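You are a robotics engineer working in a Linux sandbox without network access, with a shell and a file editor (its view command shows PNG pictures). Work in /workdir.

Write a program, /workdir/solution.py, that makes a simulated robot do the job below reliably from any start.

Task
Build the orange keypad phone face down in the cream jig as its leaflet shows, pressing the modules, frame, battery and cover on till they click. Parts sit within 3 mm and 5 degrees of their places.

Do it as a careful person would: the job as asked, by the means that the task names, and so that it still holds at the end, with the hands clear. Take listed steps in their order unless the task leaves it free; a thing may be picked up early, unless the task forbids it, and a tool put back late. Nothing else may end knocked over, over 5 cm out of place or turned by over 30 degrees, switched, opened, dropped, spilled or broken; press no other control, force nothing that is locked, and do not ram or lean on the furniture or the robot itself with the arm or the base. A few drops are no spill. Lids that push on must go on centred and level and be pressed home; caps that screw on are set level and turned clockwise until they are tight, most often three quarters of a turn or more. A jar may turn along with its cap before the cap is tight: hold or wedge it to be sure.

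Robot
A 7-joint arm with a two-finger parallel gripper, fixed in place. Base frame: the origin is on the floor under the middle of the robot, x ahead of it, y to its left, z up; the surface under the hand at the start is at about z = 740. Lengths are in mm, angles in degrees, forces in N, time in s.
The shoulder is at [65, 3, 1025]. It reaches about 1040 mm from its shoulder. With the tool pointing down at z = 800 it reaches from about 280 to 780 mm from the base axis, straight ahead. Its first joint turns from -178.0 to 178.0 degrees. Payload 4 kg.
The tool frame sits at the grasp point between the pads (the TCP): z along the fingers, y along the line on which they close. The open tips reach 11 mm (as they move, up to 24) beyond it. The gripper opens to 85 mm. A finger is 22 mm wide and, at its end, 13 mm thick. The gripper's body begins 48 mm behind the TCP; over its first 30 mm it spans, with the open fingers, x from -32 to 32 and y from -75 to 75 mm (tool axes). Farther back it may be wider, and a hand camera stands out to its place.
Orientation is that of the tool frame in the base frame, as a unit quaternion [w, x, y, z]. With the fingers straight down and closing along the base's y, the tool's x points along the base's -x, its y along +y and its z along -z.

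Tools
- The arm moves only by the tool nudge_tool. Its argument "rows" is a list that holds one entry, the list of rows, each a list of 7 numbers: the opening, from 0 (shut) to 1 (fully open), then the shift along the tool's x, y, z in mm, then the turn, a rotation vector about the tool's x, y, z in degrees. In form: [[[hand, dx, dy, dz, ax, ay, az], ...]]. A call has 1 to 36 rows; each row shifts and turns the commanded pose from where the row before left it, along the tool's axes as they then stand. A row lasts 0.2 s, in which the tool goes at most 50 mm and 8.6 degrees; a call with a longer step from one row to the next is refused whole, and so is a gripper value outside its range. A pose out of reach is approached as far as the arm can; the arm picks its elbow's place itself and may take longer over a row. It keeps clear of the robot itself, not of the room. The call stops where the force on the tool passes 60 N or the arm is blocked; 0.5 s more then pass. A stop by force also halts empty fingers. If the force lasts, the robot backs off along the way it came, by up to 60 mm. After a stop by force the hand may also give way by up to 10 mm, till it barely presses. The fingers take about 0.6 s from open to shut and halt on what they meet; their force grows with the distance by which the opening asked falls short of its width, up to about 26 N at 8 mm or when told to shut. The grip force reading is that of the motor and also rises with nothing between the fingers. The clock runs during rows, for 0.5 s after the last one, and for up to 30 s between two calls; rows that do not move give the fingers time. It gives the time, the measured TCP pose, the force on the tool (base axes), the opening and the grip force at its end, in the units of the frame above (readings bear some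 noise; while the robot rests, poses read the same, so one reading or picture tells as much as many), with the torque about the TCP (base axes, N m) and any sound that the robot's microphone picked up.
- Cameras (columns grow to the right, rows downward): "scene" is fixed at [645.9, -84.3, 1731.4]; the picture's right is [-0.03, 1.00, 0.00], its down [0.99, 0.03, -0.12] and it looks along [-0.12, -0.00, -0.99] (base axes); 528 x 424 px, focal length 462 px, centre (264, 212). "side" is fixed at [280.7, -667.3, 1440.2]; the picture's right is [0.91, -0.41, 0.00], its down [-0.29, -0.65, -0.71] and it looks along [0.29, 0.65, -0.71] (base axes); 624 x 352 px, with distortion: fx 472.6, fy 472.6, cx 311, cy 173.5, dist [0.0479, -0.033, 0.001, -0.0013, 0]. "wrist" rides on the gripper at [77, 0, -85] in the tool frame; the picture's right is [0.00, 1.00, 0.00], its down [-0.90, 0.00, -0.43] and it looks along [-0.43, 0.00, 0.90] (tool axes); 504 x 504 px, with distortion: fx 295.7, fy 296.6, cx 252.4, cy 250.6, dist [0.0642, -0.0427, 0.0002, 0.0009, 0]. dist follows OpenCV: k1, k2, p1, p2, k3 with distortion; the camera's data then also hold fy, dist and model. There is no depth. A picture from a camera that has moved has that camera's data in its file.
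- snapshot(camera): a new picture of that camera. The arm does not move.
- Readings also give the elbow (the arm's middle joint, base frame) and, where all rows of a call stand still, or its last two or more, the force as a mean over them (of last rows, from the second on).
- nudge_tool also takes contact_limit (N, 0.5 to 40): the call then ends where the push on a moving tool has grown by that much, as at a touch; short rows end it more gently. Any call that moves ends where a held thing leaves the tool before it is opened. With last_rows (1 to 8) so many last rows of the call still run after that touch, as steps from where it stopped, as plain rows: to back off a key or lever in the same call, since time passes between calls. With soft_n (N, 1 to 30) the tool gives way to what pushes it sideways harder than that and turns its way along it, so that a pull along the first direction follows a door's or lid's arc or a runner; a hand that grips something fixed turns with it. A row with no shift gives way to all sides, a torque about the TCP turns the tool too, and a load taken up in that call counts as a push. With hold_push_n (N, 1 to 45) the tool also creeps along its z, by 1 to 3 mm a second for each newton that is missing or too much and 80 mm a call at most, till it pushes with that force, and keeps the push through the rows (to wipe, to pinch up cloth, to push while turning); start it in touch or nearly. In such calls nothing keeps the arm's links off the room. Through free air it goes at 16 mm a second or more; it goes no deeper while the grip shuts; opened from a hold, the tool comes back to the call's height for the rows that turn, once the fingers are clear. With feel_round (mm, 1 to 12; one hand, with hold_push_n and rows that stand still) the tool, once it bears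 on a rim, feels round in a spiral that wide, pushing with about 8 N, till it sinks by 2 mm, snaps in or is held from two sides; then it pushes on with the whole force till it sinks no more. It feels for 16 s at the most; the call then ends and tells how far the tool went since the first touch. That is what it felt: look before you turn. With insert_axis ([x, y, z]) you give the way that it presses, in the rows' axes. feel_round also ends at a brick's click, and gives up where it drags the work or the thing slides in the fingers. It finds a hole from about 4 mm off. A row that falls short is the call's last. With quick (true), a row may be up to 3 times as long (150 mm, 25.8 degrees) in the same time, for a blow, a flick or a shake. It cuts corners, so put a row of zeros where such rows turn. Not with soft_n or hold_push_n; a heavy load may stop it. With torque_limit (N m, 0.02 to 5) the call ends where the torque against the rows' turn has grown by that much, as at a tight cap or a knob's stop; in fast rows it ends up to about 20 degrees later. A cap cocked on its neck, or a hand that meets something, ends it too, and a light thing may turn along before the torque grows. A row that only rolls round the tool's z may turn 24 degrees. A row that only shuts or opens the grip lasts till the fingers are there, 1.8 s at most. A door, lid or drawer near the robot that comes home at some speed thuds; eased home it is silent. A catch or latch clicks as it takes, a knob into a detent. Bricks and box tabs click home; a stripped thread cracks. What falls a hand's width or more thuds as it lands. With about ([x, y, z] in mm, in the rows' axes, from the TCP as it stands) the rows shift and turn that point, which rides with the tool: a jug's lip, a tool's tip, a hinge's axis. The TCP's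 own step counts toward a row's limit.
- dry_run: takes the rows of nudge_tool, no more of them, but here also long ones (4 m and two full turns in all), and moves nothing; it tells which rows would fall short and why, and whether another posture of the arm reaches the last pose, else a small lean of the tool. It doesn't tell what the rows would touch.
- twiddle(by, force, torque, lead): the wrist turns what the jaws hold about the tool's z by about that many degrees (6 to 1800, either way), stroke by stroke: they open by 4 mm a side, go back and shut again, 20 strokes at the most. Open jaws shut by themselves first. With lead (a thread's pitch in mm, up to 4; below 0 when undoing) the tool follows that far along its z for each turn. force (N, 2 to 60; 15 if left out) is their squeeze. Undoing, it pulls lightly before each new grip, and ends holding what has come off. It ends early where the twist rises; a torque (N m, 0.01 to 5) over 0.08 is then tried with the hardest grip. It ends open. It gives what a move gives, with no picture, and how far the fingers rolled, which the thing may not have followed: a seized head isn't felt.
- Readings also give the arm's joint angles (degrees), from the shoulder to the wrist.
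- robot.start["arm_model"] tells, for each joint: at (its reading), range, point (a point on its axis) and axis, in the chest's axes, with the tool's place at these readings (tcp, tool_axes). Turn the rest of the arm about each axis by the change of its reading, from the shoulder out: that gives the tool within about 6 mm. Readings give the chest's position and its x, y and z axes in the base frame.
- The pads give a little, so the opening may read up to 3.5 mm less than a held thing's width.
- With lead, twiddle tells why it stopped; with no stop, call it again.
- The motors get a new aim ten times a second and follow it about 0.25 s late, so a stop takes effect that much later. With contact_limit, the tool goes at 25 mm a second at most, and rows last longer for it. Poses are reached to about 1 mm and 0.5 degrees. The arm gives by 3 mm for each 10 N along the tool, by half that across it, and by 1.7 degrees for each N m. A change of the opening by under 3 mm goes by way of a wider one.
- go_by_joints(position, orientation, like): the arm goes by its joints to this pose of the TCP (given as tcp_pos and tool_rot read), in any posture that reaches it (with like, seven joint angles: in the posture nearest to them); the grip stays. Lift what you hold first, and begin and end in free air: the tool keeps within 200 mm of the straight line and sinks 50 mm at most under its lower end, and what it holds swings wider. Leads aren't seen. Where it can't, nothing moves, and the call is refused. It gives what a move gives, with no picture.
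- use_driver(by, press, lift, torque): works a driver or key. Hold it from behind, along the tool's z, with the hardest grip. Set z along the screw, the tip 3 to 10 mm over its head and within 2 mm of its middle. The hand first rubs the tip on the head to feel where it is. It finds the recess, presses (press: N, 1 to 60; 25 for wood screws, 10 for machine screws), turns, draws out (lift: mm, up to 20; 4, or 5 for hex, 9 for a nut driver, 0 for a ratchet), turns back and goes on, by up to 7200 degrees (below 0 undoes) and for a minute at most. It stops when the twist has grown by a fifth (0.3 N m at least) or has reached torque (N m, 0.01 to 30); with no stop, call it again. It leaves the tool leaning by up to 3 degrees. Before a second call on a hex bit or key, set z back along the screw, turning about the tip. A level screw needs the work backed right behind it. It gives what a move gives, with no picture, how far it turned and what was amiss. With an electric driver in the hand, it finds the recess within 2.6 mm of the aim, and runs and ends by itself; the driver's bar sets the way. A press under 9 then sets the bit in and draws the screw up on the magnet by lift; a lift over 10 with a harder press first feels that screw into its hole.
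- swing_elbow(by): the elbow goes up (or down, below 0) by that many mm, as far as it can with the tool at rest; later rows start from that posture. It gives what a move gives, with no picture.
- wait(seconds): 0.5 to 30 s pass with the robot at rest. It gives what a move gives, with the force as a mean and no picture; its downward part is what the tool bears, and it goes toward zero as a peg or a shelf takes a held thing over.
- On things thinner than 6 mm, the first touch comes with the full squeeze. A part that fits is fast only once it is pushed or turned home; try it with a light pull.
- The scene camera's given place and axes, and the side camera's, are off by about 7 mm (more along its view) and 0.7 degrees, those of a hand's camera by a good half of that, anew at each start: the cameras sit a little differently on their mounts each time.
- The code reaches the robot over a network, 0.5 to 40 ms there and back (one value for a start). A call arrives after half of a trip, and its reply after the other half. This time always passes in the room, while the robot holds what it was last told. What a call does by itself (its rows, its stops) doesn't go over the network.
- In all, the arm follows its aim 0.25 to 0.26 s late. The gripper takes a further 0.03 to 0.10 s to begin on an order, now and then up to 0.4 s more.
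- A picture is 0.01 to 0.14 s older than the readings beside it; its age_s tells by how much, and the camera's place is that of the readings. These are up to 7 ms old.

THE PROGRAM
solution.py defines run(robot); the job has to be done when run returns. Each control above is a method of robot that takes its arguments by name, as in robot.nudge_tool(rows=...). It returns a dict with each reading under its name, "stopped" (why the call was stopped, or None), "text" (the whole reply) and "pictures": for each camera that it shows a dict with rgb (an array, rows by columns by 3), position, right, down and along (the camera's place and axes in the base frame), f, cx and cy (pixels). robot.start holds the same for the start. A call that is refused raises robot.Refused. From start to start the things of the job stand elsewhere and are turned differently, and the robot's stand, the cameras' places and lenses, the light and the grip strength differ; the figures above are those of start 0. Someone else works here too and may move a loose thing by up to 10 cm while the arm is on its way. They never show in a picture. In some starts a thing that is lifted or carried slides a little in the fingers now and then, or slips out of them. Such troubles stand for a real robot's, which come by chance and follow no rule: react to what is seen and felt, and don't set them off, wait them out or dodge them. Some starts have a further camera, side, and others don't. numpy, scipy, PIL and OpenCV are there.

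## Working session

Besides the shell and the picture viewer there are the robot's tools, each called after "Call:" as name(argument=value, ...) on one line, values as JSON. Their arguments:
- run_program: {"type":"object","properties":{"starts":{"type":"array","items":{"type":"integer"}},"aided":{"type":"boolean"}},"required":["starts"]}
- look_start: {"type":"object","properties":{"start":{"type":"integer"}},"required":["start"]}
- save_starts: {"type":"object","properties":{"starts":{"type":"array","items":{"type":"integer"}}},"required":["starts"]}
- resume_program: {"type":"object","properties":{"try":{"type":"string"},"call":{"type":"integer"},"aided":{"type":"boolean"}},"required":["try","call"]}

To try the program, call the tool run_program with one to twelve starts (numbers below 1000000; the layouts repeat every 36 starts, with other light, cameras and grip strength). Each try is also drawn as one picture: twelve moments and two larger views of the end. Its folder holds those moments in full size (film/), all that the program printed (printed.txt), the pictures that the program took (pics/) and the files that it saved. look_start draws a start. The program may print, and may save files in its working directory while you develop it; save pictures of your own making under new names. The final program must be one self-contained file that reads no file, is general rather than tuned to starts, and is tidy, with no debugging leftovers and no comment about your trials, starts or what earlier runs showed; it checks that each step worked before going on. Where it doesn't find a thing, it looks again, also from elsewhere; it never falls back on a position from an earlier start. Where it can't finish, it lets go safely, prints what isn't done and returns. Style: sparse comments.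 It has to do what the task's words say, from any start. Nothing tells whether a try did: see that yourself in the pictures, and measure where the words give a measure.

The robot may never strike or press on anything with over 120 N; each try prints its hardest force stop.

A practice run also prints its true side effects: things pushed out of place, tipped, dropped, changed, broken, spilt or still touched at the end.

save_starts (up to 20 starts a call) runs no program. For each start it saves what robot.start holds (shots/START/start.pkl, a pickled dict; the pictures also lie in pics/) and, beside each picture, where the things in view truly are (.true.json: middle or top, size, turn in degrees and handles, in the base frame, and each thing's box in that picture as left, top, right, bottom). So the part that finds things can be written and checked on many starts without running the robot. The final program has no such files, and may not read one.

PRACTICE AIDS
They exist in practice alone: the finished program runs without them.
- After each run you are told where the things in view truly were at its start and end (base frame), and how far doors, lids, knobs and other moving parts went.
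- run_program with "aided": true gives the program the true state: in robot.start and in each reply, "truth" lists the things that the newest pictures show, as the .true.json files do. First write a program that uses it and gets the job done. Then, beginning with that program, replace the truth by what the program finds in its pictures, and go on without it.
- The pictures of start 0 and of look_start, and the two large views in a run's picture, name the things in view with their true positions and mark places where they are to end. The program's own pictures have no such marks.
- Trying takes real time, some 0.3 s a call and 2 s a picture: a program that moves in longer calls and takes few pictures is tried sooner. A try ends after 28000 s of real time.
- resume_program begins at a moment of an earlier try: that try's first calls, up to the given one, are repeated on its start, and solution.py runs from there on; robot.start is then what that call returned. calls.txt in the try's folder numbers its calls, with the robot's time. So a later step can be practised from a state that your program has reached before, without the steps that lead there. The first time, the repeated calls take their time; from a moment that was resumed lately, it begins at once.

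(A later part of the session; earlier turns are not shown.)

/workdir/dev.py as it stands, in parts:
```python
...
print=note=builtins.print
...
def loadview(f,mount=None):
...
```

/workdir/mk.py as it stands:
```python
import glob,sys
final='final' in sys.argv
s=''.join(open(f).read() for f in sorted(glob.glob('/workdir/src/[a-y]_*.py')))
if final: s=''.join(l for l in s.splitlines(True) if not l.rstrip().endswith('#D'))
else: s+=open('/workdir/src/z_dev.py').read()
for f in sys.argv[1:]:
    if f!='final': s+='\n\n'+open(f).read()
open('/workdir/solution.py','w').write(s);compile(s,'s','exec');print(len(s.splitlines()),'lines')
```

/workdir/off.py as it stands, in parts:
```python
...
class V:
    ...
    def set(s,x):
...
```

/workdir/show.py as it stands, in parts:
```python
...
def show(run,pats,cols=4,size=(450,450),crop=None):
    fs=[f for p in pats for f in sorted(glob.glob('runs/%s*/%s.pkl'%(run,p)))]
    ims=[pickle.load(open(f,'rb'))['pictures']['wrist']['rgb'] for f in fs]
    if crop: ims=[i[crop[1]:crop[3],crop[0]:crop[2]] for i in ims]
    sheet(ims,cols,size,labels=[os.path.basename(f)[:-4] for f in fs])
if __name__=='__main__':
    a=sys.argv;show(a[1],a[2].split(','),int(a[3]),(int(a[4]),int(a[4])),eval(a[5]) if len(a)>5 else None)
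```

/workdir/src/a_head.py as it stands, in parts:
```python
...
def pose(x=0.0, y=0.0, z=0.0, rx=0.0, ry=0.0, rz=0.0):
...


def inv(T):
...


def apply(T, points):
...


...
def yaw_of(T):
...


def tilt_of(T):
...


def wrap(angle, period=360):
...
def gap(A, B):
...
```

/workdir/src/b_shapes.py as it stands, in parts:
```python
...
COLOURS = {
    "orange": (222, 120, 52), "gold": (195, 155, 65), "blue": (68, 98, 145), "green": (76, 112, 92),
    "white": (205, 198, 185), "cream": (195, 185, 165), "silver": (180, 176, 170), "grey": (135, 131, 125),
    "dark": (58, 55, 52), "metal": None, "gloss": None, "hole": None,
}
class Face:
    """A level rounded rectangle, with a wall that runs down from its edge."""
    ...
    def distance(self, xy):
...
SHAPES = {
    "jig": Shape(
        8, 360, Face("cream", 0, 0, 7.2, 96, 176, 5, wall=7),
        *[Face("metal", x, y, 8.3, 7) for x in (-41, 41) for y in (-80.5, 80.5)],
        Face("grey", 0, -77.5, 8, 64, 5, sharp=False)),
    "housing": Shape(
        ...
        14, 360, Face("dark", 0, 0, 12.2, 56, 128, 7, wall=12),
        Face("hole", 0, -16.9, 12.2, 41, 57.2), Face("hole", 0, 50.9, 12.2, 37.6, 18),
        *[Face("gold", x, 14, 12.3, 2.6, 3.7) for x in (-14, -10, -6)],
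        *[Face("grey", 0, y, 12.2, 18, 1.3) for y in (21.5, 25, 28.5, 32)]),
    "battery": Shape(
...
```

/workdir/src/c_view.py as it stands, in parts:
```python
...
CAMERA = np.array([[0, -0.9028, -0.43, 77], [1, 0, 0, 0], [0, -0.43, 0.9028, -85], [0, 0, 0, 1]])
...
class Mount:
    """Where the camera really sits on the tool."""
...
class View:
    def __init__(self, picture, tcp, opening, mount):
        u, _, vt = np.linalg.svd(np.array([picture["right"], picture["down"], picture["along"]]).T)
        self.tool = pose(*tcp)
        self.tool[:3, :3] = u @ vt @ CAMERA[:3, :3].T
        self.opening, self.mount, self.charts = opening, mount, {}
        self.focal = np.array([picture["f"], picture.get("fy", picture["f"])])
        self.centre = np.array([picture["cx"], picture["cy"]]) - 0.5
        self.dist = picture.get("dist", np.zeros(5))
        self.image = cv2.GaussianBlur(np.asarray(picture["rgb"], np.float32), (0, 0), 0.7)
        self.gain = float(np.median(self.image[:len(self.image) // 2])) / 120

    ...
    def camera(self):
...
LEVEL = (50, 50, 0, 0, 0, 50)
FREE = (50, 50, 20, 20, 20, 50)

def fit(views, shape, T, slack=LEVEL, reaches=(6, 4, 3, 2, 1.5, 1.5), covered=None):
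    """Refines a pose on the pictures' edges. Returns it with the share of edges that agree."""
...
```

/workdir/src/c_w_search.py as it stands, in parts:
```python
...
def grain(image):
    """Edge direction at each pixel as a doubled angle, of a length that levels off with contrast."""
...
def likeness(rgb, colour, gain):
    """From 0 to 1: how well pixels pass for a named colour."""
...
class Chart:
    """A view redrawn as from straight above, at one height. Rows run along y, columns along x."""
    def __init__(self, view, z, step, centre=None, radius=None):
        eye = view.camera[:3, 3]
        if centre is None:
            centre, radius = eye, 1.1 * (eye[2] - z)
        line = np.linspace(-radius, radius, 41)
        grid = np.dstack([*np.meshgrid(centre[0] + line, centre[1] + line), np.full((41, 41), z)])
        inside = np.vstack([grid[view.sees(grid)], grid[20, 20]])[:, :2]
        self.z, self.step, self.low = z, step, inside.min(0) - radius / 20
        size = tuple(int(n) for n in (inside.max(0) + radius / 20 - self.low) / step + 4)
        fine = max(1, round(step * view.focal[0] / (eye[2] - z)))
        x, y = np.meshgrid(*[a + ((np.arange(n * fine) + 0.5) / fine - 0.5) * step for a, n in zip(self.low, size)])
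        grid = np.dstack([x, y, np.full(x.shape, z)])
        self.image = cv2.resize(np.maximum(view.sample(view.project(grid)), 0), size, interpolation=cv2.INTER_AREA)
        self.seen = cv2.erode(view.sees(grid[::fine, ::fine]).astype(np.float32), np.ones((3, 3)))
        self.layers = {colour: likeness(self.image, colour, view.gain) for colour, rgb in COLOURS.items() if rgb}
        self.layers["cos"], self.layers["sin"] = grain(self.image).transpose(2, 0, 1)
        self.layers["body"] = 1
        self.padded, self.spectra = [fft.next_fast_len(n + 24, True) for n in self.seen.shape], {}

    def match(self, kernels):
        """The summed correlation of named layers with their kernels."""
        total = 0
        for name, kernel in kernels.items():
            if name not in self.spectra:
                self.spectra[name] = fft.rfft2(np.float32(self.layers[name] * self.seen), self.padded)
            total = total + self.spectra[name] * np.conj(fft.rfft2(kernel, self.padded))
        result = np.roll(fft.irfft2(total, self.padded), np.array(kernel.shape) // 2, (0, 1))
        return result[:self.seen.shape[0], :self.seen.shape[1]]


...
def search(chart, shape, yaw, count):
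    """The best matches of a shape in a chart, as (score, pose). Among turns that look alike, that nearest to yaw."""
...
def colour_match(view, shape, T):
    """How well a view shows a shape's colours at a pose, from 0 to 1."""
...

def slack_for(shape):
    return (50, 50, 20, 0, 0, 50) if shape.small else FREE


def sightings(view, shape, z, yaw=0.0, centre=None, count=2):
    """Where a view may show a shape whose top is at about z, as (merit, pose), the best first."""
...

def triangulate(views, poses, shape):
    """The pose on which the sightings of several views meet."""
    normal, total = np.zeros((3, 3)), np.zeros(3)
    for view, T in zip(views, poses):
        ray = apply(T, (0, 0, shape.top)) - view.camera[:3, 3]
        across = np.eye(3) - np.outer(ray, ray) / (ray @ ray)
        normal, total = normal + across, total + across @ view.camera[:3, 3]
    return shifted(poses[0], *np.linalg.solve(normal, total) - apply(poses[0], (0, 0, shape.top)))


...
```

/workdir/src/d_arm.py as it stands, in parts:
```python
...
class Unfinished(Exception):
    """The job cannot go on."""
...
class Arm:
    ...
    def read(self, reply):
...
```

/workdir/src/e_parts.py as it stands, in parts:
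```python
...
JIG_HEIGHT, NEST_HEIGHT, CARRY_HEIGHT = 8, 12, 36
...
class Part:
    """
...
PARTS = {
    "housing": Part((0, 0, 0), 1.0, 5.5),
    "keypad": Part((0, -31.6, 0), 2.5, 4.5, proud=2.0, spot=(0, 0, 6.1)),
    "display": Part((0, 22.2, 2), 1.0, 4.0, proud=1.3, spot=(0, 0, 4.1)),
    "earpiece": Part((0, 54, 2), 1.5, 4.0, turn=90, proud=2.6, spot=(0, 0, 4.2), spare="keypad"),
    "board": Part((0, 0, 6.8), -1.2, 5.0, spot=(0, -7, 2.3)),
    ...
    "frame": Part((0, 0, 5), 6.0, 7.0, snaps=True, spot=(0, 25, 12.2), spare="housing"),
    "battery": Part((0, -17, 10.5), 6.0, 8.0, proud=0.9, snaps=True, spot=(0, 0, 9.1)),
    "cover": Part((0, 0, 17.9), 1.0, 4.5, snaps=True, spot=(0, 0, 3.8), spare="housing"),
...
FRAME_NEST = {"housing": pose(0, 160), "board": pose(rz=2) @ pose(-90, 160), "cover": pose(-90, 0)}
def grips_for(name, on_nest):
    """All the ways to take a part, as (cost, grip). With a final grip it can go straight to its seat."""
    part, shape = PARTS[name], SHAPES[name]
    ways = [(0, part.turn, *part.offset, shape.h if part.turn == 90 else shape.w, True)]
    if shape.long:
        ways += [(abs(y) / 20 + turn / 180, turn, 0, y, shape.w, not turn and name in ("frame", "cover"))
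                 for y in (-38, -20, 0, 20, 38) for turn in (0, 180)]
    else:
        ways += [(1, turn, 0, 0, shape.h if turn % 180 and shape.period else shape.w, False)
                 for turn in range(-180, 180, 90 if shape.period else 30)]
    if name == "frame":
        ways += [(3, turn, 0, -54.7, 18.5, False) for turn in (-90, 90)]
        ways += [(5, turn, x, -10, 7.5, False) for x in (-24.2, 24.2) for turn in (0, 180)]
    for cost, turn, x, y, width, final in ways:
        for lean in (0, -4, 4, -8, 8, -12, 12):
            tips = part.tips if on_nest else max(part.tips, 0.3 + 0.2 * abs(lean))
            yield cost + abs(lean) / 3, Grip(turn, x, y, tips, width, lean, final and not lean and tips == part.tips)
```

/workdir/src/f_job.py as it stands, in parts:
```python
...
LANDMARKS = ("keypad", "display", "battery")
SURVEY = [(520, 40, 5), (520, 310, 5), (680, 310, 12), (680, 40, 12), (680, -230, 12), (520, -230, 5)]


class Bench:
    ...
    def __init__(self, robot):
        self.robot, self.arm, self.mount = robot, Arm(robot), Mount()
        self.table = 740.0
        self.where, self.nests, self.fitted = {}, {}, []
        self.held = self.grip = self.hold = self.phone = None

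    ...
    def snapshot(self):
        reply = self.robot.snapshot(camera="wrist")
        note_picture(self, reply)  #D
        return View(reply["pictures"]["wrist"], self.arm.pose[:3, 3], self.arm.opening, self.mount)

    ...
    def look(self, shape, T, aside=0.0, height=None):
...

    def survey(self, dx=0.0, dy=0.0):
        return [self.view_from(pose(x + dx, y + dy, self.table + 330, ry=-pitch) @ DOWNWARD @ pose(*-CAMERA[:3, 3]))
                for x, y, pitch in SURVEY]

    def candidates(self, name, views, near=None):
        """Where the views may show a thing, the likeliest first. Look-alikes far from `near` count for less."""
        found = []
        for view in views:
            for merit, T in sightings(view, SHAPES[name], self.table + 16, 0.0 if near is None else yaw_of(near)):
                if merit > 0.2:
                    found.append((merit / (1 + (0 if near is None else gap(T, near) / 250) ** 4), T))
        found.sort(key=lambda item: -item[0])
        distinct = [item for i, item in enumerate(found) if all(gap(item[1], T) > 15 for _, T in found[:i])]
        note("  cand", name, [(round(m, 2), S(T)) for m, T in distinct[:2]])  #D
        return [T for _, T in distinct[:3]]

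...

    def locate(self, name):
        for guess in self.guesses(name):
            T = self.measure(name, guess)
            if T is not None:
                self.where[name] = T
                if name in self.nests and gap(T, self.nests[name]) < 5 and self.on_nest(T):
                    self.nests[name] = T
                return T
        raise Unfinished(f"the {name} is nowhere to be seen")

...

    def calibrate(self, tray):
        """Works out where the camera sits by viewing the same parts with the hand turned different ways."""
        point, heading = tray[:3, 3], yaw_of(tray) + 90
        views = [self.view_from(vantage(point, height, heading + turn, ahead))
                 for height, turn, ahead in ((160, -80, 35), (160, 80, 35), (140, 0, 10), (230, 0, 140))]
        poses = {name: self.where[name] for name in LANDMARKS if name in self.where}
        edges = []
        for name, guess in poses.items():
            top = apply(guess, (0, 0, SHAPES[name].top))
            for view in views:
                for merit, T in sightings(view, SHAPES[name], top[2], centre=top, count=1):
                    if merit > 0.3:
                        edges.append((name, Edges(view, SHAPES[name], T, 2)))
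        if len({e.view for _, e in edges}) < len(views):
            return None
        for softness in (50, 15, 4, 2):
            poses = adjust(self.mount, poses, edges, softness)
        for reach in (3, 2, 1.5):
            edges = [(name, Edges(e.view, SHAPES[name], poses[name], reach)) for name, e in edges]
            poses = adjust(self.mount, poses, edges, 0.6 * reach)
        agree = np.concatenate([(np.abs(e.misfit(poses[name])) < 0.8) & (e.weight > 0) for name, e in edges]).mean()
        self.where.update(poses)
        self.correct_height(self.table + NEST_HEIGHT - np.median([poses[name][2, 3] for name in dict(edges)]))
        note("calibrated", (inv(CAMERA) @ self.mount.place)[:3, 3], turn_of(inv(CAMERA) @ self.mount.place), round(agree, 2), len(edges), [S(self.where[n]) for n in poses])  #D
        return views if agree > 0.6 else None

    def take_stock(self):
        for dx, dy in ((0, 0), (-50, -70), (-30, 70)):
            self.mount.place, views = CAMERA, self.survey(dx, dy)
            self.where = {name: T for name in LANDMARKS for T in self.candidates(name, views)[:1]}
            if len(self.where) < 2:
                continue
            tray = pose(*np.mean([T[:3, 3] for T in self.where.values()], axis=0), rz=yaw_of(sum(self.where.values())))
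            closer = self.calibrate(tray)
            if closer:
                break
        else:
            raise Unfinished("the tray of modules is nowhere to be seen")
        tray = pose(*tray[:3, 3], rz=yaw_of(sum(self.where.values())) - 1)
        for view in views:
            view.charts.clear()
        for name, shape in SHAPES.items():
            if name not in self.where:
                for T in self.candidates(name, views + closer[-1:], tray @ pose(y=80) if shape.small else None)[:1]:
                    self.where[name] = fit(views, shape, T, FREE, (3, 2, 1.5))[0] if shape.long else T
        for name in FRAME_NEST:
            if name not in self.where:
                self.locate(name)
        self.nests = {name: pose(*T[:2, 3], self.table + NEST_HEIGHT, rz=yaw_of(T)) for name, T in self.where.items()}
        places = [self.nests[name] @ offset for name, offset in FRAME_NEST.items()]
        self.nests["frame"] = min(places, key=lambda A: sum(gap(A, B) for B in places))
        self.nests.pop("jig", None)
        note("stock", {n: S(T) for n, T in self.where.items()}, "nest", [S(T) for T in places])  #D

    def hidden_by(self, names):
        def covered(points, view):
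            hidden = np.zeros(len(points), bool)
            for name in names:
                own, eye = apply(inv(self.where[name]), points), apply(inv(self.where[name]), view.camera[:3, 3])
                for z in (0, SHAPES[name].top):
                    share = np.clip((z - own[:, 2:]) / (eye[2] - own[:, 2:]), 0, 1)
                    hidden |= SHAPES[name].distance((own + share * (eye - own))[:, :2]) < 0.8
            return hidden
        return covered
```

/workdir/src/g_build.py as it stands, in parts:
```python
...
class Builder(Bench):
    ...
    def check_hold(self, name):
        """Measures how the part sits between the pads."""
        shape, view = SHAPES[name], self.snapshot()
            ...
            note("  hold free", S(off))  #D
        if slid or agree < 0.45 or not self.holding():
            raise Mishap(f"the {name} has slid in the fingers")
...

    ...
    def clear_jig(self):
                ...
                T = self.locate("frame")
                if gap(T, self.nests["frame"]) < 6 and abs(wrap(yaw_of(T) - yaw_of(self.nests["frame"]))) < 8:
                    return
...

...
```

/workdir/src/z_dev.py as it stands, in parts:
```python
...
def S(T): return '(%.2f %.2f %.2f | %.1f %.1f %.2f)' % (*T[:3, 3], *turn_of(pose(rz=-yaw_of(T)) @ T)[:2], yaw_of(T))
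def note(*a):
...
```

View /workdir/v/o.png

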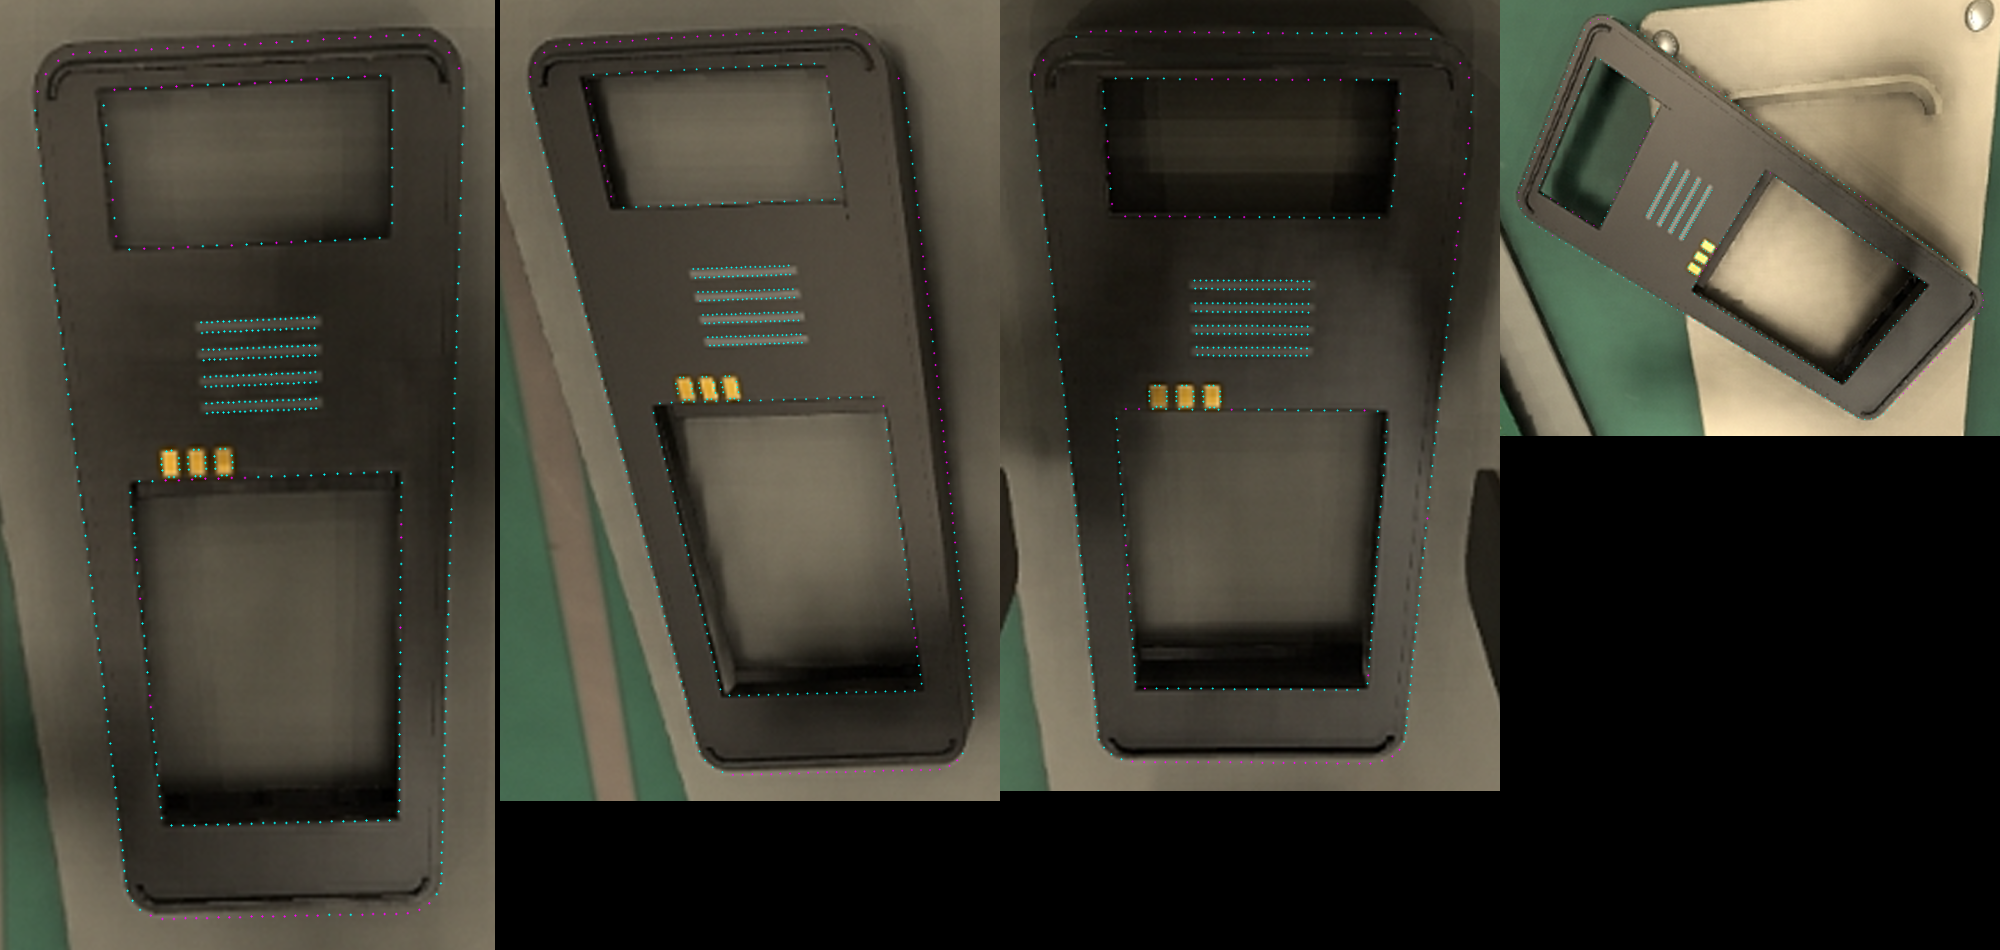

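```bash
cd /workdir; cat off.py | head -40; python - <<'E'
p='src/b_shapes.py';s=open(p).read()
s=s.replace('''Face("hole", 0, -16.9, 12.2, 41, 57.2), Face("hole", 0, 50.9, 12.2, 37.6, 18),
        *[Face("gold", x, 14, 12.3, 2.6, 3.7) for x in (-14, -10, -6)],
        *[Face("grey", 0, y, 12.2, 18, 1.3) for y in (21.5, 25, 28.5, 32)]),''','''Face("hole", 0, -17.9, 12.2, 41, 57.2), Face("hole", 0, 50, 12.2, 37.6, 18),
        *[Face("gold", x, 13, 12.3, 2.6, 3.7) for x in (-14, -10, -6)],
        *[Face("grey", 0, y, 12.2, 18, 1.3) for y in (20.5, 24, 27.5, 31)]),''')
open(p,'w').write(s)
p='src/e_parts.py';s=open(p).read()
s=s.replace('Part((0, -17, 10.5)','Part((0, -18, 10.5)').replace('(3, turn, 0, -54.7, 18.5, False)','(3, turn, 0, -55.2, 17.5, False)')
open(p,'w').write(s)
p='src/c_view.py';s=open(p).read()
s=s.replace("self.opening, self.mount, self.charts = opening, mount, {}","self.opening, self.mount = opening, mount")
open(p,'w').write(s)
p='src/c_w_search.py';s=open(p).read()
s=s.replace('''        self.layers = {colour: likeness(self.image, colour, view.gain) for colour, rgb in COLOURS.items() if rgb}
        self.layers["cos"], self.layers["sin"] = grain(self.image).transpose(2, 0, 1)
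        self.layers["body"] = 1
''','''        self.gain, self.layers = view.gain, {"body": 1}
        self.layers["cos"], self.layers["sin"] = grain(self.image).transpose(2, 0, 1)
''')
s=s.replace('''                self.spectra[name] = fft.rfft2(np.float32(self.layers[name] * self.seen), self.padded)
''','''                layer = self.layers[name] if name in self.layers else likeness(self.image, name, self.gain)
                self.spectra[name] = fft.rfft2(np.float32(layer * self.seen), self.padded)
''')
a=s.index('def slack_for');b=s.index('def triangulate')
s=s[:a]+'''def sightings(view, shape, floor, slack, yaw=0.0, centre=None, count=2):
    """Where a view may show a shape that stands at about the height of floor, as (merit, pose), the best first."""
    step = 1.0 if shape.small else 3.0 if shape.long else 2.0
    chart = Chart(view, floor + shape.top, step, centre, 0.6 * shape.h + 30)
    reach = float(np.clip(1.6 * step * view.focal[0] / (view.camera[2, 3] - chart.z), 4, 10))
    found = []
    for score, T in search(chart, shape, yaw, count):
        if score > 0.1:
            T, agree = fit([view], shape, T, slack, (reach, 0.7 * reach, 4, 3, 2))
            found.append((math.sqrt(score * agree * colour_match(view, shape, T)), T))
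    return sorted(found, key=lambda item: -item[0])


'''+s[b:]
open(p,'w').write(s)

p='src/f_job.py';s=open(p).read()
s=s.replace("self.table = 740.0\n","self.table, self.tray = 740.0, np.eye(4)\n")
s=s.replace('''        reply = self.robot.snapshot(camera="wrist")
''','''        self.arm.read(self.robot.wait(seconds=0.5))
        reply = self.robot.snapshot(camera="wrist")
''')
a=s.index('    def candidates');b=s.index('    def locate')
s=s[:a]+'''    def stance(self, name, loose):
        """The height at which to seek a thing's foot, and the freedom to give its pose."""
        if name == "jig":
            return self.table, LEVEL
        if loose:
            return self.table + NEST_HEIGHT / 2, UPRIGHT if SHAPES[name].small else FREE
        return self.table + NEST_HEIGHT, LEVEL

    def candidates(self, name, views, loose=False, near=None):
        """Where the views may show a thing, the likeliest first. Matches on other things, or far off, count for less."""
        found = []
        for view in views:
            for merit, T in sightings(view, SHAPES[name], *self.stance(name, loose), yaw_of(self.tray)):
                if any(SHAPES[other].distance(apply(inv(place), T[:3, 3])[:2]) < 4
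                       for other, place in self.where.items() if other not in (name, "jig")):
                    merit *= 0.6
                if merit > 0.13:
                    found.append((merit / (1 + (0 if near is None else gap(T, near) / 200) ** 4), T))
        found.sort(key=lambda item: -item[0])
        distinct = [item for i, item in enumerate(found) if all(gap(item[1], T) > 15 for _, T in found[:i])]
        note("  cand", name, [(round(m, 2), S(T)) for m, T in distinct[:2]])  #D
        return [T for _, T in distinct[:3]]

    def guesses(self, name):
        """Places to look for a thing: where it last was, then what ever wider searches turn up."""
        shape, last = SHAPES[name], self.where.get(name)
        if last is not None:
            yield last
            yield from self.candidates(name, [self.look(shape, last, aside, 230) for aside in (-60, 60)], True, last)
        for shift in SURVEY_SHIFTS:
            yield from self.candidates(name, self.survey(*shift), True, last)

    def measure(self, name, guess):
        """A thing's pose from two close views, or None if it isn't there."""
        shape, views, poses = SHAPES[name], [], []
        slack = self.stance(name, True)[1]
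        for aside in (0, -55 if guess[1, 3] > 0 else 55):
            views.append(self.look(shape, guess, aside))
            found = sightings(views[-1], shape, guess[2, 3], slack, yaw_of(self.tray), guess[:3, 3])
            note("  sight", name, [(round(m, 2), S(T)) for m, T in found])  #D
            if not found or found[0][0] < 0.25:
                return None
            guess = found[0][1]
            poses.append(guess)
        floor, reaches = self.stance(name, False)[0], (5, 4, 3, 2, 1.5, 1.5)
        starts = poses if name == "jig" else poses + [triangulate(views, poses, shape)]
        T, agree = max((fit(views, shape, start, slack, reaches) for start in starts), key=lambda item: item[1])
        note("  stereo", name, S(T), round(agree, 2))  #D
        if abs(T[2, 3] - floor) < (2 if shape.small else 5):
            level = fit(views, shape, pose(*T[:2, 3], floor, rz=yaw_of(T)), LEVEL, reaches)
            if level[1] > agree - (0.2 if shape.small else 0.08):
                T, agree = level
        colour = max(colour_match(view, shape, T) for view in views)
        note("  measured", name, S(T), round(agree, 2), round(colour, 2))  #D
        return T if agree > 0.5 and colour > 0.3 and -5 < T[2, 3] - self.table < 40 else None

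'''+s[b:]
s=s.replace('''SURVEY = [(520, 40, 5), (520, 310, 5), (680, 310, 12), (680, 40, 12), (680, -230, 12), (520, -230, 5)]
''','''SURVEY = [(520, 40, 5), (520, 310, 5), (680, 310, 12), (680, 40, 12), (680, -230, 12), (520, -230, 5)]
SURVEY_SHIFTS = [(0, 0), (-50, -70), (-30, 70)]
''')
s=s.replace("def survey(self, dx=0.0, dy=0.0):","def survey(self, dx, dy):")
s=s.replace('''    def calibrate(self, tray):''','''    def calibrate(self):''').replace("point, heading = tray[:3, 3], yaw_of(tray) + 90","point, heading = self.tray[:3, 3], yaw_of(self.tray) + 90")
s=s.replace('''        poses = {name: self.where[name] for name in LANDMARKS if name in self.where}
        edges = []
        for name, guess in poses.items():
            top = apply(guess, (0, 0, SHAPES[name].top))
            for view in views:
                for merit, T in sightings(view, SHAPES[name], top[2], centre=top, count=1):
''','''        poses, edges = self.where, []
        for name, guess in poses.items():
            for view in views:
                for merit, T in sightings(view, SHAPES[name], guess[2, 3], FREE, centre=guess[:3, 3], count=1):
''')
a=s.index('    def take_stock');b=s.index('    def hidden_by')
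s=s[:a]+'''    def take_stock(self):
        for shift in SURVEY_SHIFTS:
            self.mount.place, self.where, views = CAMERA, {}, self.survey(*shift)
            self.where = {name: T for name in LANDMARKS for T in self.candidates(name, views)[:1]}
            if len(self.where) > 1:
                mean = np.mean(list(self.where.values()), axis=0)
                self.tray = pose(*mean[:3, 3], rz=yaw_of(mean))
                closer = self.calibrate()
                if closer:
                    break
        else:
            raise Unfinished("the tray of modules is nowhere to be seen")
        for name in sorted(set(SHAPES) - set(self.where), key=lambda name: (name in ("jig", "frame"), -SHAPES[name].h, name)):
            near = self.tray @ pose(y=80) if SHAPES[name].small else None
            for T in self.candidates(name, views + closer[-1:], name == "frame", near)[:1]:
                self.where[name] = T
        for name in set(PARTS) - set(self.where):
            self.locate(name)
        self.nests = {name: pose(*self.where[name][:2, 3], self.table + NEST_HEIGHT, rz=yaw_of(self.where[name])) for name in PARTS}
        places = [self.nests[name] @ offset for name, offset in FRAME_NEST.items()]
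        self.nests["frame"] = min(places, key=lambda A: sum(gap(A, B) for B in places))
        note("stock", {n: S(T) for n, T in self.where.items()})  #D
        note("nest", [S(T) for T in places])  #D

'''+s[b:]
open(p,'w').write(s)
p='src/c_view.py';s=open(p).read()
s=s.replace("FREE = (50, 50, 20, 20, 20, 50)","UPRIGHT = (50, 50, 20, 0, 0, 50)\nFREE = (50, 50, 20, 20, 20, 50)")
open(p,'w').write(s)
p='src/g_build.py';s=open(p).read()
s=s.replace('if slid or agree < 0.45 or','if slid or agree < 0.55 or')
s=s.replace('''if gap(T, self.nests["frame"]) < 6 and abs(wrap(yaw_of(T) - yaw_of(self.nests["frame"]))) < 8:''','''if gap(T, self.nests["frame"]) < 12 and abs(wrap(yaw_of(T) - yaw_of(self.nests["frame"]))) < 10:''')
open(p,'w').write(s)
E
cat > det.py <<'E'
from dev import *
from multiprocessing import Pool
cv2.setNumThreads(1)
class Fake(Bench):
    def __init__(s,d):
        s.mount=Mount();s.table,s.tray=740.,np.eye(4);s.where,s.nests,s.fitted={},{},[]
        s.files=sorted(glob.glob(d+'/[0-9]*.pkl'))
    def view_from(s,tool): return loadview(s.files.pop(0),s.mount)
    def locate(s,name): note('MISSING',name);s.where[name]=np.eye(4)
def one(d):
    out=[]
    global note
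    import dev
    dev.note=lambda *a:out.append(' '.join(map(str,a)))
    t=time.time();b=Fake(d)
    try: b.take_stock()
    except Exception as e: out.append(repr(e))
    return d,out,time.time()-t
if __name__=='__main__':
    for d,out,t in Pool(2).map(one,[d for run in sys.argv[1:] for d in sorted(glob.glob('runs/%s*'%run))]):
        import re
        print(d,round(t),' '.join('%s %s'%(l.split()[1][:3],'/'.join(re.findall(r'\((?:np.float64\()?(0\.\d+)\)?,',l))) for l in out if 'cand' in l))
        for l in out:
            if 'cand' not in l and 'stock' not in l: print('    ',l[:150])
            elif 'cand jig' in l or 'cand frame' in l: print('    ',l[:150])
E
python det.py 016 015
```

```text
import pickle,glob,os,numpy as np,cv2
from scipy.spatial.transform import Rotation as Rot
from scipy.optimize import least_squares
from base import *
np.set_printoptions(precision=3,suppress=True,linewidth=150)
RM=np.array([[0,-.9028,-.43],[1,0,0],[0,-.43,.9028]])
class V:
    def __init__(s,f):
        d=pickle.load(open(f,'rb'));p=d['pictures']['wrist'];s.name=os.path.basename(f)[:-4]
        s.rgb=p['rgb'];s.C0=np.array(p['position'],float)
        M=np.array([p['right'],p['down'],p['along']]).T;u,_,v=np.linalg.svd(M);s.R0=u@v
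        s.K0=np.array([p['f'],p['fy'],p['cx'],p['cy'],*p['dist'][:4]]);s.arm=d['arm']
        s.tp=np.array(s.arm['tcp_pos']);s.tR=quat_R(s.arm['tool_rot']);s.C0=s.tp+s.R0@RM.T@np.array([77,0,-85.]);s.set(np.zeros(14))
    def set(s,x):
        s.C=s.C0+s.R0@x[:3];s.R=s.R0@Rot.from_rotvec(np.radians(x[3:6])).as_matrix();s.K=s.K0+x[6:14]
    def proj(s,P):
        q=(P-s.C)@s.R;x=q[...,0]/q[...,2];y=q[...,1]/q[...,2];fx,fy,cx,cy,k1,k2,p1,p2=s.K
        r=x*x+y*y;g=1+k1*r+k2*r*r
        return np.stack([fx*(x*g+2*p1*x*y+p2*(r+2*x*x))+cx,fy*(y*g+p1*(r+2*y*y)+2*p2*x*y)+cy],-1)
    def ortho(s,c,yaw,w,h,res,z,interp=cv2.INTER_CUBIC):
        # picture: right = part x, up = part y
        u=(np.arange(int(w*res))+.5)/res-w/2;v=h/2-(np.arange(int(h*res))+.5)/res
        U,Vv=np.meshgrid(u,v);P=np.stack([U,Vv,0*U],-1)@Rz(yaw).T+np.array([c[0],c[1],z])
        m=s.proj(P).astype(np.float32)
        q=(P-s.C)@s.R; m[(q[...,2]<1)|(np.hypot(q[...,0],q[...,1])>1.25*q[...,2])]=-10
        return cv2.remap(s.rgb,m[...,0],m[...,1],interp),m
def load1():
    vs={}
    for f in sorted(glob.glob('runs/010_start1/*_?.pkl')):
        if 'fing' in f: continue
        v=V(f);v.set(np.r_[-0.45,4.91,-0.12,-0.5,-0.415,0.133,0,0,-.5,-.5,0,0,0,0]);vs[v.name]=v
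    return vs
def grid(im,w,h,res,step=5):
    im=im.copy()
    for x in range(-int(w/2//step)*step,int(w/2)+1,step):
        u=int((x+w/2)*res);cv2.line(im,(u,0),(u,8),(255,255,0),1)
        if x%10==0: cv2.putText(im,str(x),(u-8,20),0,.4,(255,255,0),1)
    for y in range(-int(h/2//step)*step,int(h/2)+1,step):
        u=int((h/2-y)*res);cv2.line(im,(0,u),(8,u),(255,255,0),1)
        if y%10==0: cv2.putText(im,str(y),(10,u+4),0,.4,(255,255,0),1)
runs/016_start0 92 key 0.72/0.24 dis 0.69/0.27 bat 0.69/0.29 cov 0.71/0.31 hou 0.79/0.25 boa 0.49/0.22 spe 0.67/0.17 lam 0.7/0.3 cam 0.44/0.21 ear 0.43/0.16 buz 0.25/0.17 jig 0.5/0.41 fra 0.52/0.4
     calibrated [ 3.44 -2.02 -0.56] [-0.03 -0.04 -0.14] 0.97 11 ['(483.77 -230.25 751.50 | 0.0 0.0 -90.93)', '(477.95 -310.46 752.00 | 0.0 0.0 -97.99)', '(
       cand jig [(0.5, '(655.06 125.46 740.00 | 0.0 0.0 -81.78)'), (0.41, '(565.54 -113.46 740.00 | 0.0 0.0 -89.76)')]
       cand frame [(0.52, '(592.62 -95.10 750.37 | -0.6 -4.1 -38.04)'), (0.4, '(606.50 -115.11 780.10 | 5.7 -10.5 -42.29)')]
     nest ['(665.81 133.08 752.00 | 0.0 0.0 -81.49)', '(666.25 133.23 752.00 | 0.0 0.0 -81.48)', '(666.65 132.48 752.00 | 0.0 0.0 -81.51)']
runs/015_start0 89 key 0.69/0.22 dis 0.7/0.27 bat 0.67/0.28 cov 0.71/0.37 hou 0.82/0.25 boa 0.48/0.23 spe 0.66/0.13 lam 0.67/0.3 cam 0.41/0.3 ear 0.38/0.16 buz 0.21/0.19 jig 0.52/0.43 fra 0.52/0.28
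     calibrated [ 3.64 -1.84 -0.6 ] [ 0.05 -0.17  0.2 ] 0.96 9 ['(483.96 -230.64 752.00 | 0.0 0.0 -91.31)', '(477.57 -310.68 752.11 | 0.0 0.0 -98.35)', '(5
       cand jig [(0.52, '(654.21 125.71 740.00 | 0.0 0.0 -82.12)'), (0.43, '(566.53 -113.94 740.00 | 0.0 0.0 -90.14)')]
       cand frame [(0.52, '(593.58 -94.42 750.23 | -0.4 -4.2 -38.47)'), (0.28, '(534.52 500.88 700.29 | 6.4 -17.7 98.96)')]
     nest ['(666.68 133.56 752.00 | 0.0 0.0 -81.70)', '(667.09 132.16 752.00 | 0.0 0.0 -81.81)', '(667.48 132.56 752.00 | 0.0 0.0 -81.85)']
runs/015_start11 72 key 0.75/0.23 dis 0.71/0.3 bat 0.74/0.37 cov 0.41/0.34 hou 0.73/0.24 boa 0.67/0.25 spe 0.8/0.11 lam 0.66/0.23 cam 0.37/0.21 ear 0.34/0.15 buz 0.31/0.17 jig 0.61/0.5 fra 0.74/0.42
     calibrated [ 1.17 -0.52  6.4 ] [ 0.23 -0.19 -0.07] 0.92 10 ['(524.07 -173.98 752.00 | 0.0 0.0 -102.25)', '(502.64 -251.14 752.21 | 0.0 0.0 -109.24)', 
       cand jig [(0.61, '(564.90 -61.77 740.00 | 0.0 0.0 -89.53)'), (0.5, '(655.00 156.28 740.00 | 0.0 0.0 -92.98)')]
       cand frame [(0.74, '(633.10 -32.16 748.02 | 1.3 -8.5 -113.23)'), (0.42, '(220.90 176.64 776.46 | -6.5 -41.6 9.11)')]
     nest ['(667.41 161.91 752.00 | 0.0 0.0 -92.64)', '(666.80 160.67 752.00 | 0.0 0.0 -92.75)', '(668.88 164.64 752.00 | 0.0 0.0 -93.23)']
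runs/015_start13 74 key 0.72/0.25 dis 0.69/0.27 bat 0.68/0.27 cov 0.82/0.3 hou 0.69/0.47 boa 0.66/0.22 spe 0.87/0.07 lam 0.7/0.24 cam 0.69/0.21 ear 0.26/0.16 buz 0.51/0.17 jig 0.82/0.45 fra 0.48/0.4
     calibrated [-3.94  4.77  0.52] [ 0.67 -0.05  0.17] 0.94 9 ['(551.35 -104.93 752.00 | 0.0 0.0 -74.94)', '(567.72 -183.49 752.10 | 0.0 0.0 -82.08)', '(6
       cand jig [(0.82, '(615.45 35.41 740.00 | 0.0 0.0 -90.33)'), (0.45, '(599.49 -99.67 740.00 | 0.0 0.0 -77.90)')]
       cand frame [(0.48, '(762.99 226.56 751.72 | -0.9 -7.3 76.69)'), (0.4, '(201.40 181.99 760.28 | -5.6 -43.1 7.03)')]
     nest ['(730.39 237.40 752.00 | 0.0 0.0 -92.25)', '(730.65 236.22 752.00 | 0.0 0.0 -92.27)', '(732.13 237.92 752.00 | 0.0 0.0 -92.19)']
runs/015_start2 72 key 0.65/0.27 dis 0.8/0.3 bat 0.58/0.29 cov 0.35/0.21 hou 0.54/0.23 boa 0.68/0.24 spe 0.96/0.09 lam 0.64/0.22 cam 0.87/0.37 ear 0.51/0.16 buz 0.52/0.19 jig 0.7/0.41 fra 0.43/0.3
     calibrated [-2.15  2.63  6.56] [ 0.72 -0.5  -0.07] 0.96 8 ['(611.29 -90.01 752.00 | 0.0 0.0 -81.43)', '(618.68 -169.96 752.25 | 0.0 0.0 -88.53)', '(70
       cand jig [(0.7, '(665.61 35.24 740.00 | 0.0 0.0 -90.17)'), (0.41, '(624.70 -133.18 740.00 | 0.0 0.0 5.77)')]
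       cand frame [(0.43, '(213.60 175.22 770.19 | -7.1 -42.1 9.32)'), (0.3, '(798.13 502.66 730.91 | 13.6 -26.1 92.76)')]
     nest ['(750.51 235.03 752.00 | 0.0 0.0 -91.48)', '(751.41 235.95 752.00 | 0.0 0.0 -91.35)', '(750.09 234.08 752.00 | 0.0 0.0 -90.89)']
runs/015_start7 73 key 0.77/0.25 dis 0.8/0.32 bat 0.69/0.29 cov 0.8/0.3 hou 0.65/0.22 boa 0.71/0.25 spe 0.91/0.01 lam 0.74/0.25 cam 0.63/0.22 ear 0.49/0.14 buz 0.54/0.19 jig 0.91/0.42 fra 0.56/0.27
     calibrated [-0.28 -3.69  2.63] [-0.21  0.49  0.26] 0.96 9 ['(586.18 -159.76 752.00 | 0.0 0.0 -87.44)', '(585.18 -240.00 752.16 | 0.0 0.0 -94.59)', '(6
       cand jig [(0.91, '(665.45 -15.55 740.00 | 0.0 0.0 -89.96)'), (0.42, '(593.65 -203.94 740.00 | 0.0 0.0 -0.65)')]
       cand frame [(0.56, '(777.11 250.27 749.38 | -2.4 -1.4 -75.28)'), (0.27, '(219.17 172.09 760.04 | -3.0 -14.6 3.27)')]
     nest ['(763.24 208.63 752.00 | 0.0 0.0 -85.06)', '(763.10 207.75 752.00 | 0.0 0.0 -85.30)', '(763.29 206.46 752.00 | 0.0 0.0 -85.56)']
runs/015_start8 73 key 0.72/0.27 dis 0.71/0.36 bat 0.73/0.38 cov 0.78/0.3 hou 0.64/0.29 boa 0.57/0.2 spe 0.91/0.05 lam 0.76/0.25 cam 0.9/0.23 ear 0.53/0.18 buz 0.59/0.17 jig 0.89/0.46 fra 0.65/0.25
     calibrated [0.61 2.26 5.83] [-0.34 -0.04  0.9 ] 0.96 9 ['(595.10 -87.23 751.47 | 0.0 0.0 -98.58)', '(578.69 -165.72 752.00 | 0.0 0.0 -105.54)', '(662.
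       cand jig [(0.89, '(614.39 35.41 740.00 | 0.0 0.0 -90.76)'), (0.46, '(596.68 -125.62 740.00 | 0.0 0.0 -11.50)')]
       cand frame [(0.65, '(521.06 119.39 749.58 | -6.1 2.7 105.08)'), (0.25, '(318.41 198.43 754.47 | 18.7 -8.6 110.62)')]
     nest ['(737.91 229.78 752.00 | 0.0 0.0 -99.60)', '(738.29 228.30 752.00 | 0.0 0.0 -99.35)', '(737.84 229.46 752.00 | 0.0 0.0 -99.41)']
```

```bash
cd /workdir; python - <<'E'
p='src/b_shapes.py';s=open(p).read()
s=s.replace('"cream": (195, 185, 165)','"cream": (215, 203, 178)')
open(p,'w').write(s)
p='src/f_job.py';s=open(p).read()
s=s.replace('''                if any(SHAPES[other].distance(apply(inv(place), T[:3, 3])[:2]) < 4
                       for other, place in self.where.items() if other not in (name, "jig")):
                    merit *= 0.6
                if merit > 0.13:
''','''                if any(SHAPES[other].distance(apply(inv(place), T[:3, 3])[:2]) < 4
                       for other, place in {**self.nests, **self.where}.items() if other not in (name, "jig")):
                    merit *= 0.6
                if merit > 0.13 and -6 < T[2, 3] - self.table < 35 and tilt_of(T) < 25:
''')
a=s.index('        for name in sorted(set(SHAPES)');b=s.index('    def hidden_by')
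s=s[:a]+'''        views += closer[-1:]
        for name in sorted(set(PARTS) - {"frame", *self.where}, key=lambda name: (-SHAPES[name].h, name)):
            found = self.candidates(name, views, near=self.tray @ pose(y=80) if SHAPES[name].small else None)
            self.where[name] = found[0] if found else self.locate(name)
        self.nests = {name: pose(*T[:2, 3], self.table + NEST_HEIGHT, rz=yaw_of(T)) for name, T in self.where.items()}
        places = [self.nests[name] @ offset for name, offset in FRAME_NEST.items()]
        self.nests["frame"] = min(places, key=lambda A: sum(gap(A, B) for B in places))
        for name in ("jig", "frame"):
            found = self.candidates(name, views, loose=True)
            self.where[name] = found[0] if found else self.locate(name)
        note("stock", {n: S(T) for n, T in self.where.items()})  #D
        note("nest", [S(T) for T in places])  #D

'''+s[b:]
open(p,'w').write(s)
E
python mk.py; python det.py 016 015_start2 | grep -v "nest\|calib"
```

```text
1181 lines
runs/016_start0 91 key 0.72/0.24 dis 0.69/0.27 bat 0.69/0.29 cov 0.71/0.31 hou 0.79/0.25 boa 0.49/0.22 spe 0.67/0.17 lam 0.7/0.3 cam 0.44/0.21 ear 0.43/0.16 buz 0.25/0.17 jig 0.4/0.38 fra 0.52/0.2
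       cand jig [(0.4, '(565.54 -113.46 740.00 | 0.0 0.0 -89.76)'), (0.38, '(532.85 -238.13 740.00 | 0.0 0.0 85.98)')]
       cand frame [(0.52, '(592.62 -95.10 750.37 | -0.6 -4.1 -38.04)'), (0.2, '(330.79 195.92 772.58 | -3.1 -5.0 -67.63)')]
runs/015_start2 90 key 0.65/0.27 dis 0.8/0.3 bat 0.58/0.29 cov 0.35/0.21 hou 0.54/0.23 boa 0.68/0.24 spe 0.96/0.09 lam 0.64/0.22 cam 0.87/0.37 ear 0.51/0.16 buz 0.52/0.19 jig 0.55/0.36 fra 0.3/0.26
       cand jig [(0.55, '(665.61 35.24 740.00 | 0.0 0.0 -90.17)'), (0.36, '(625.09 -133.31 740.00 | 0.0 0.0 5.59)')]
       cand frame [(0.3, '(759.40 256.32 757.07 | -2.2 -1.2 -178.38)'), (0.26, '(211.07 128.91 743.90 | 8.6 9.8 -8.55)')]
```

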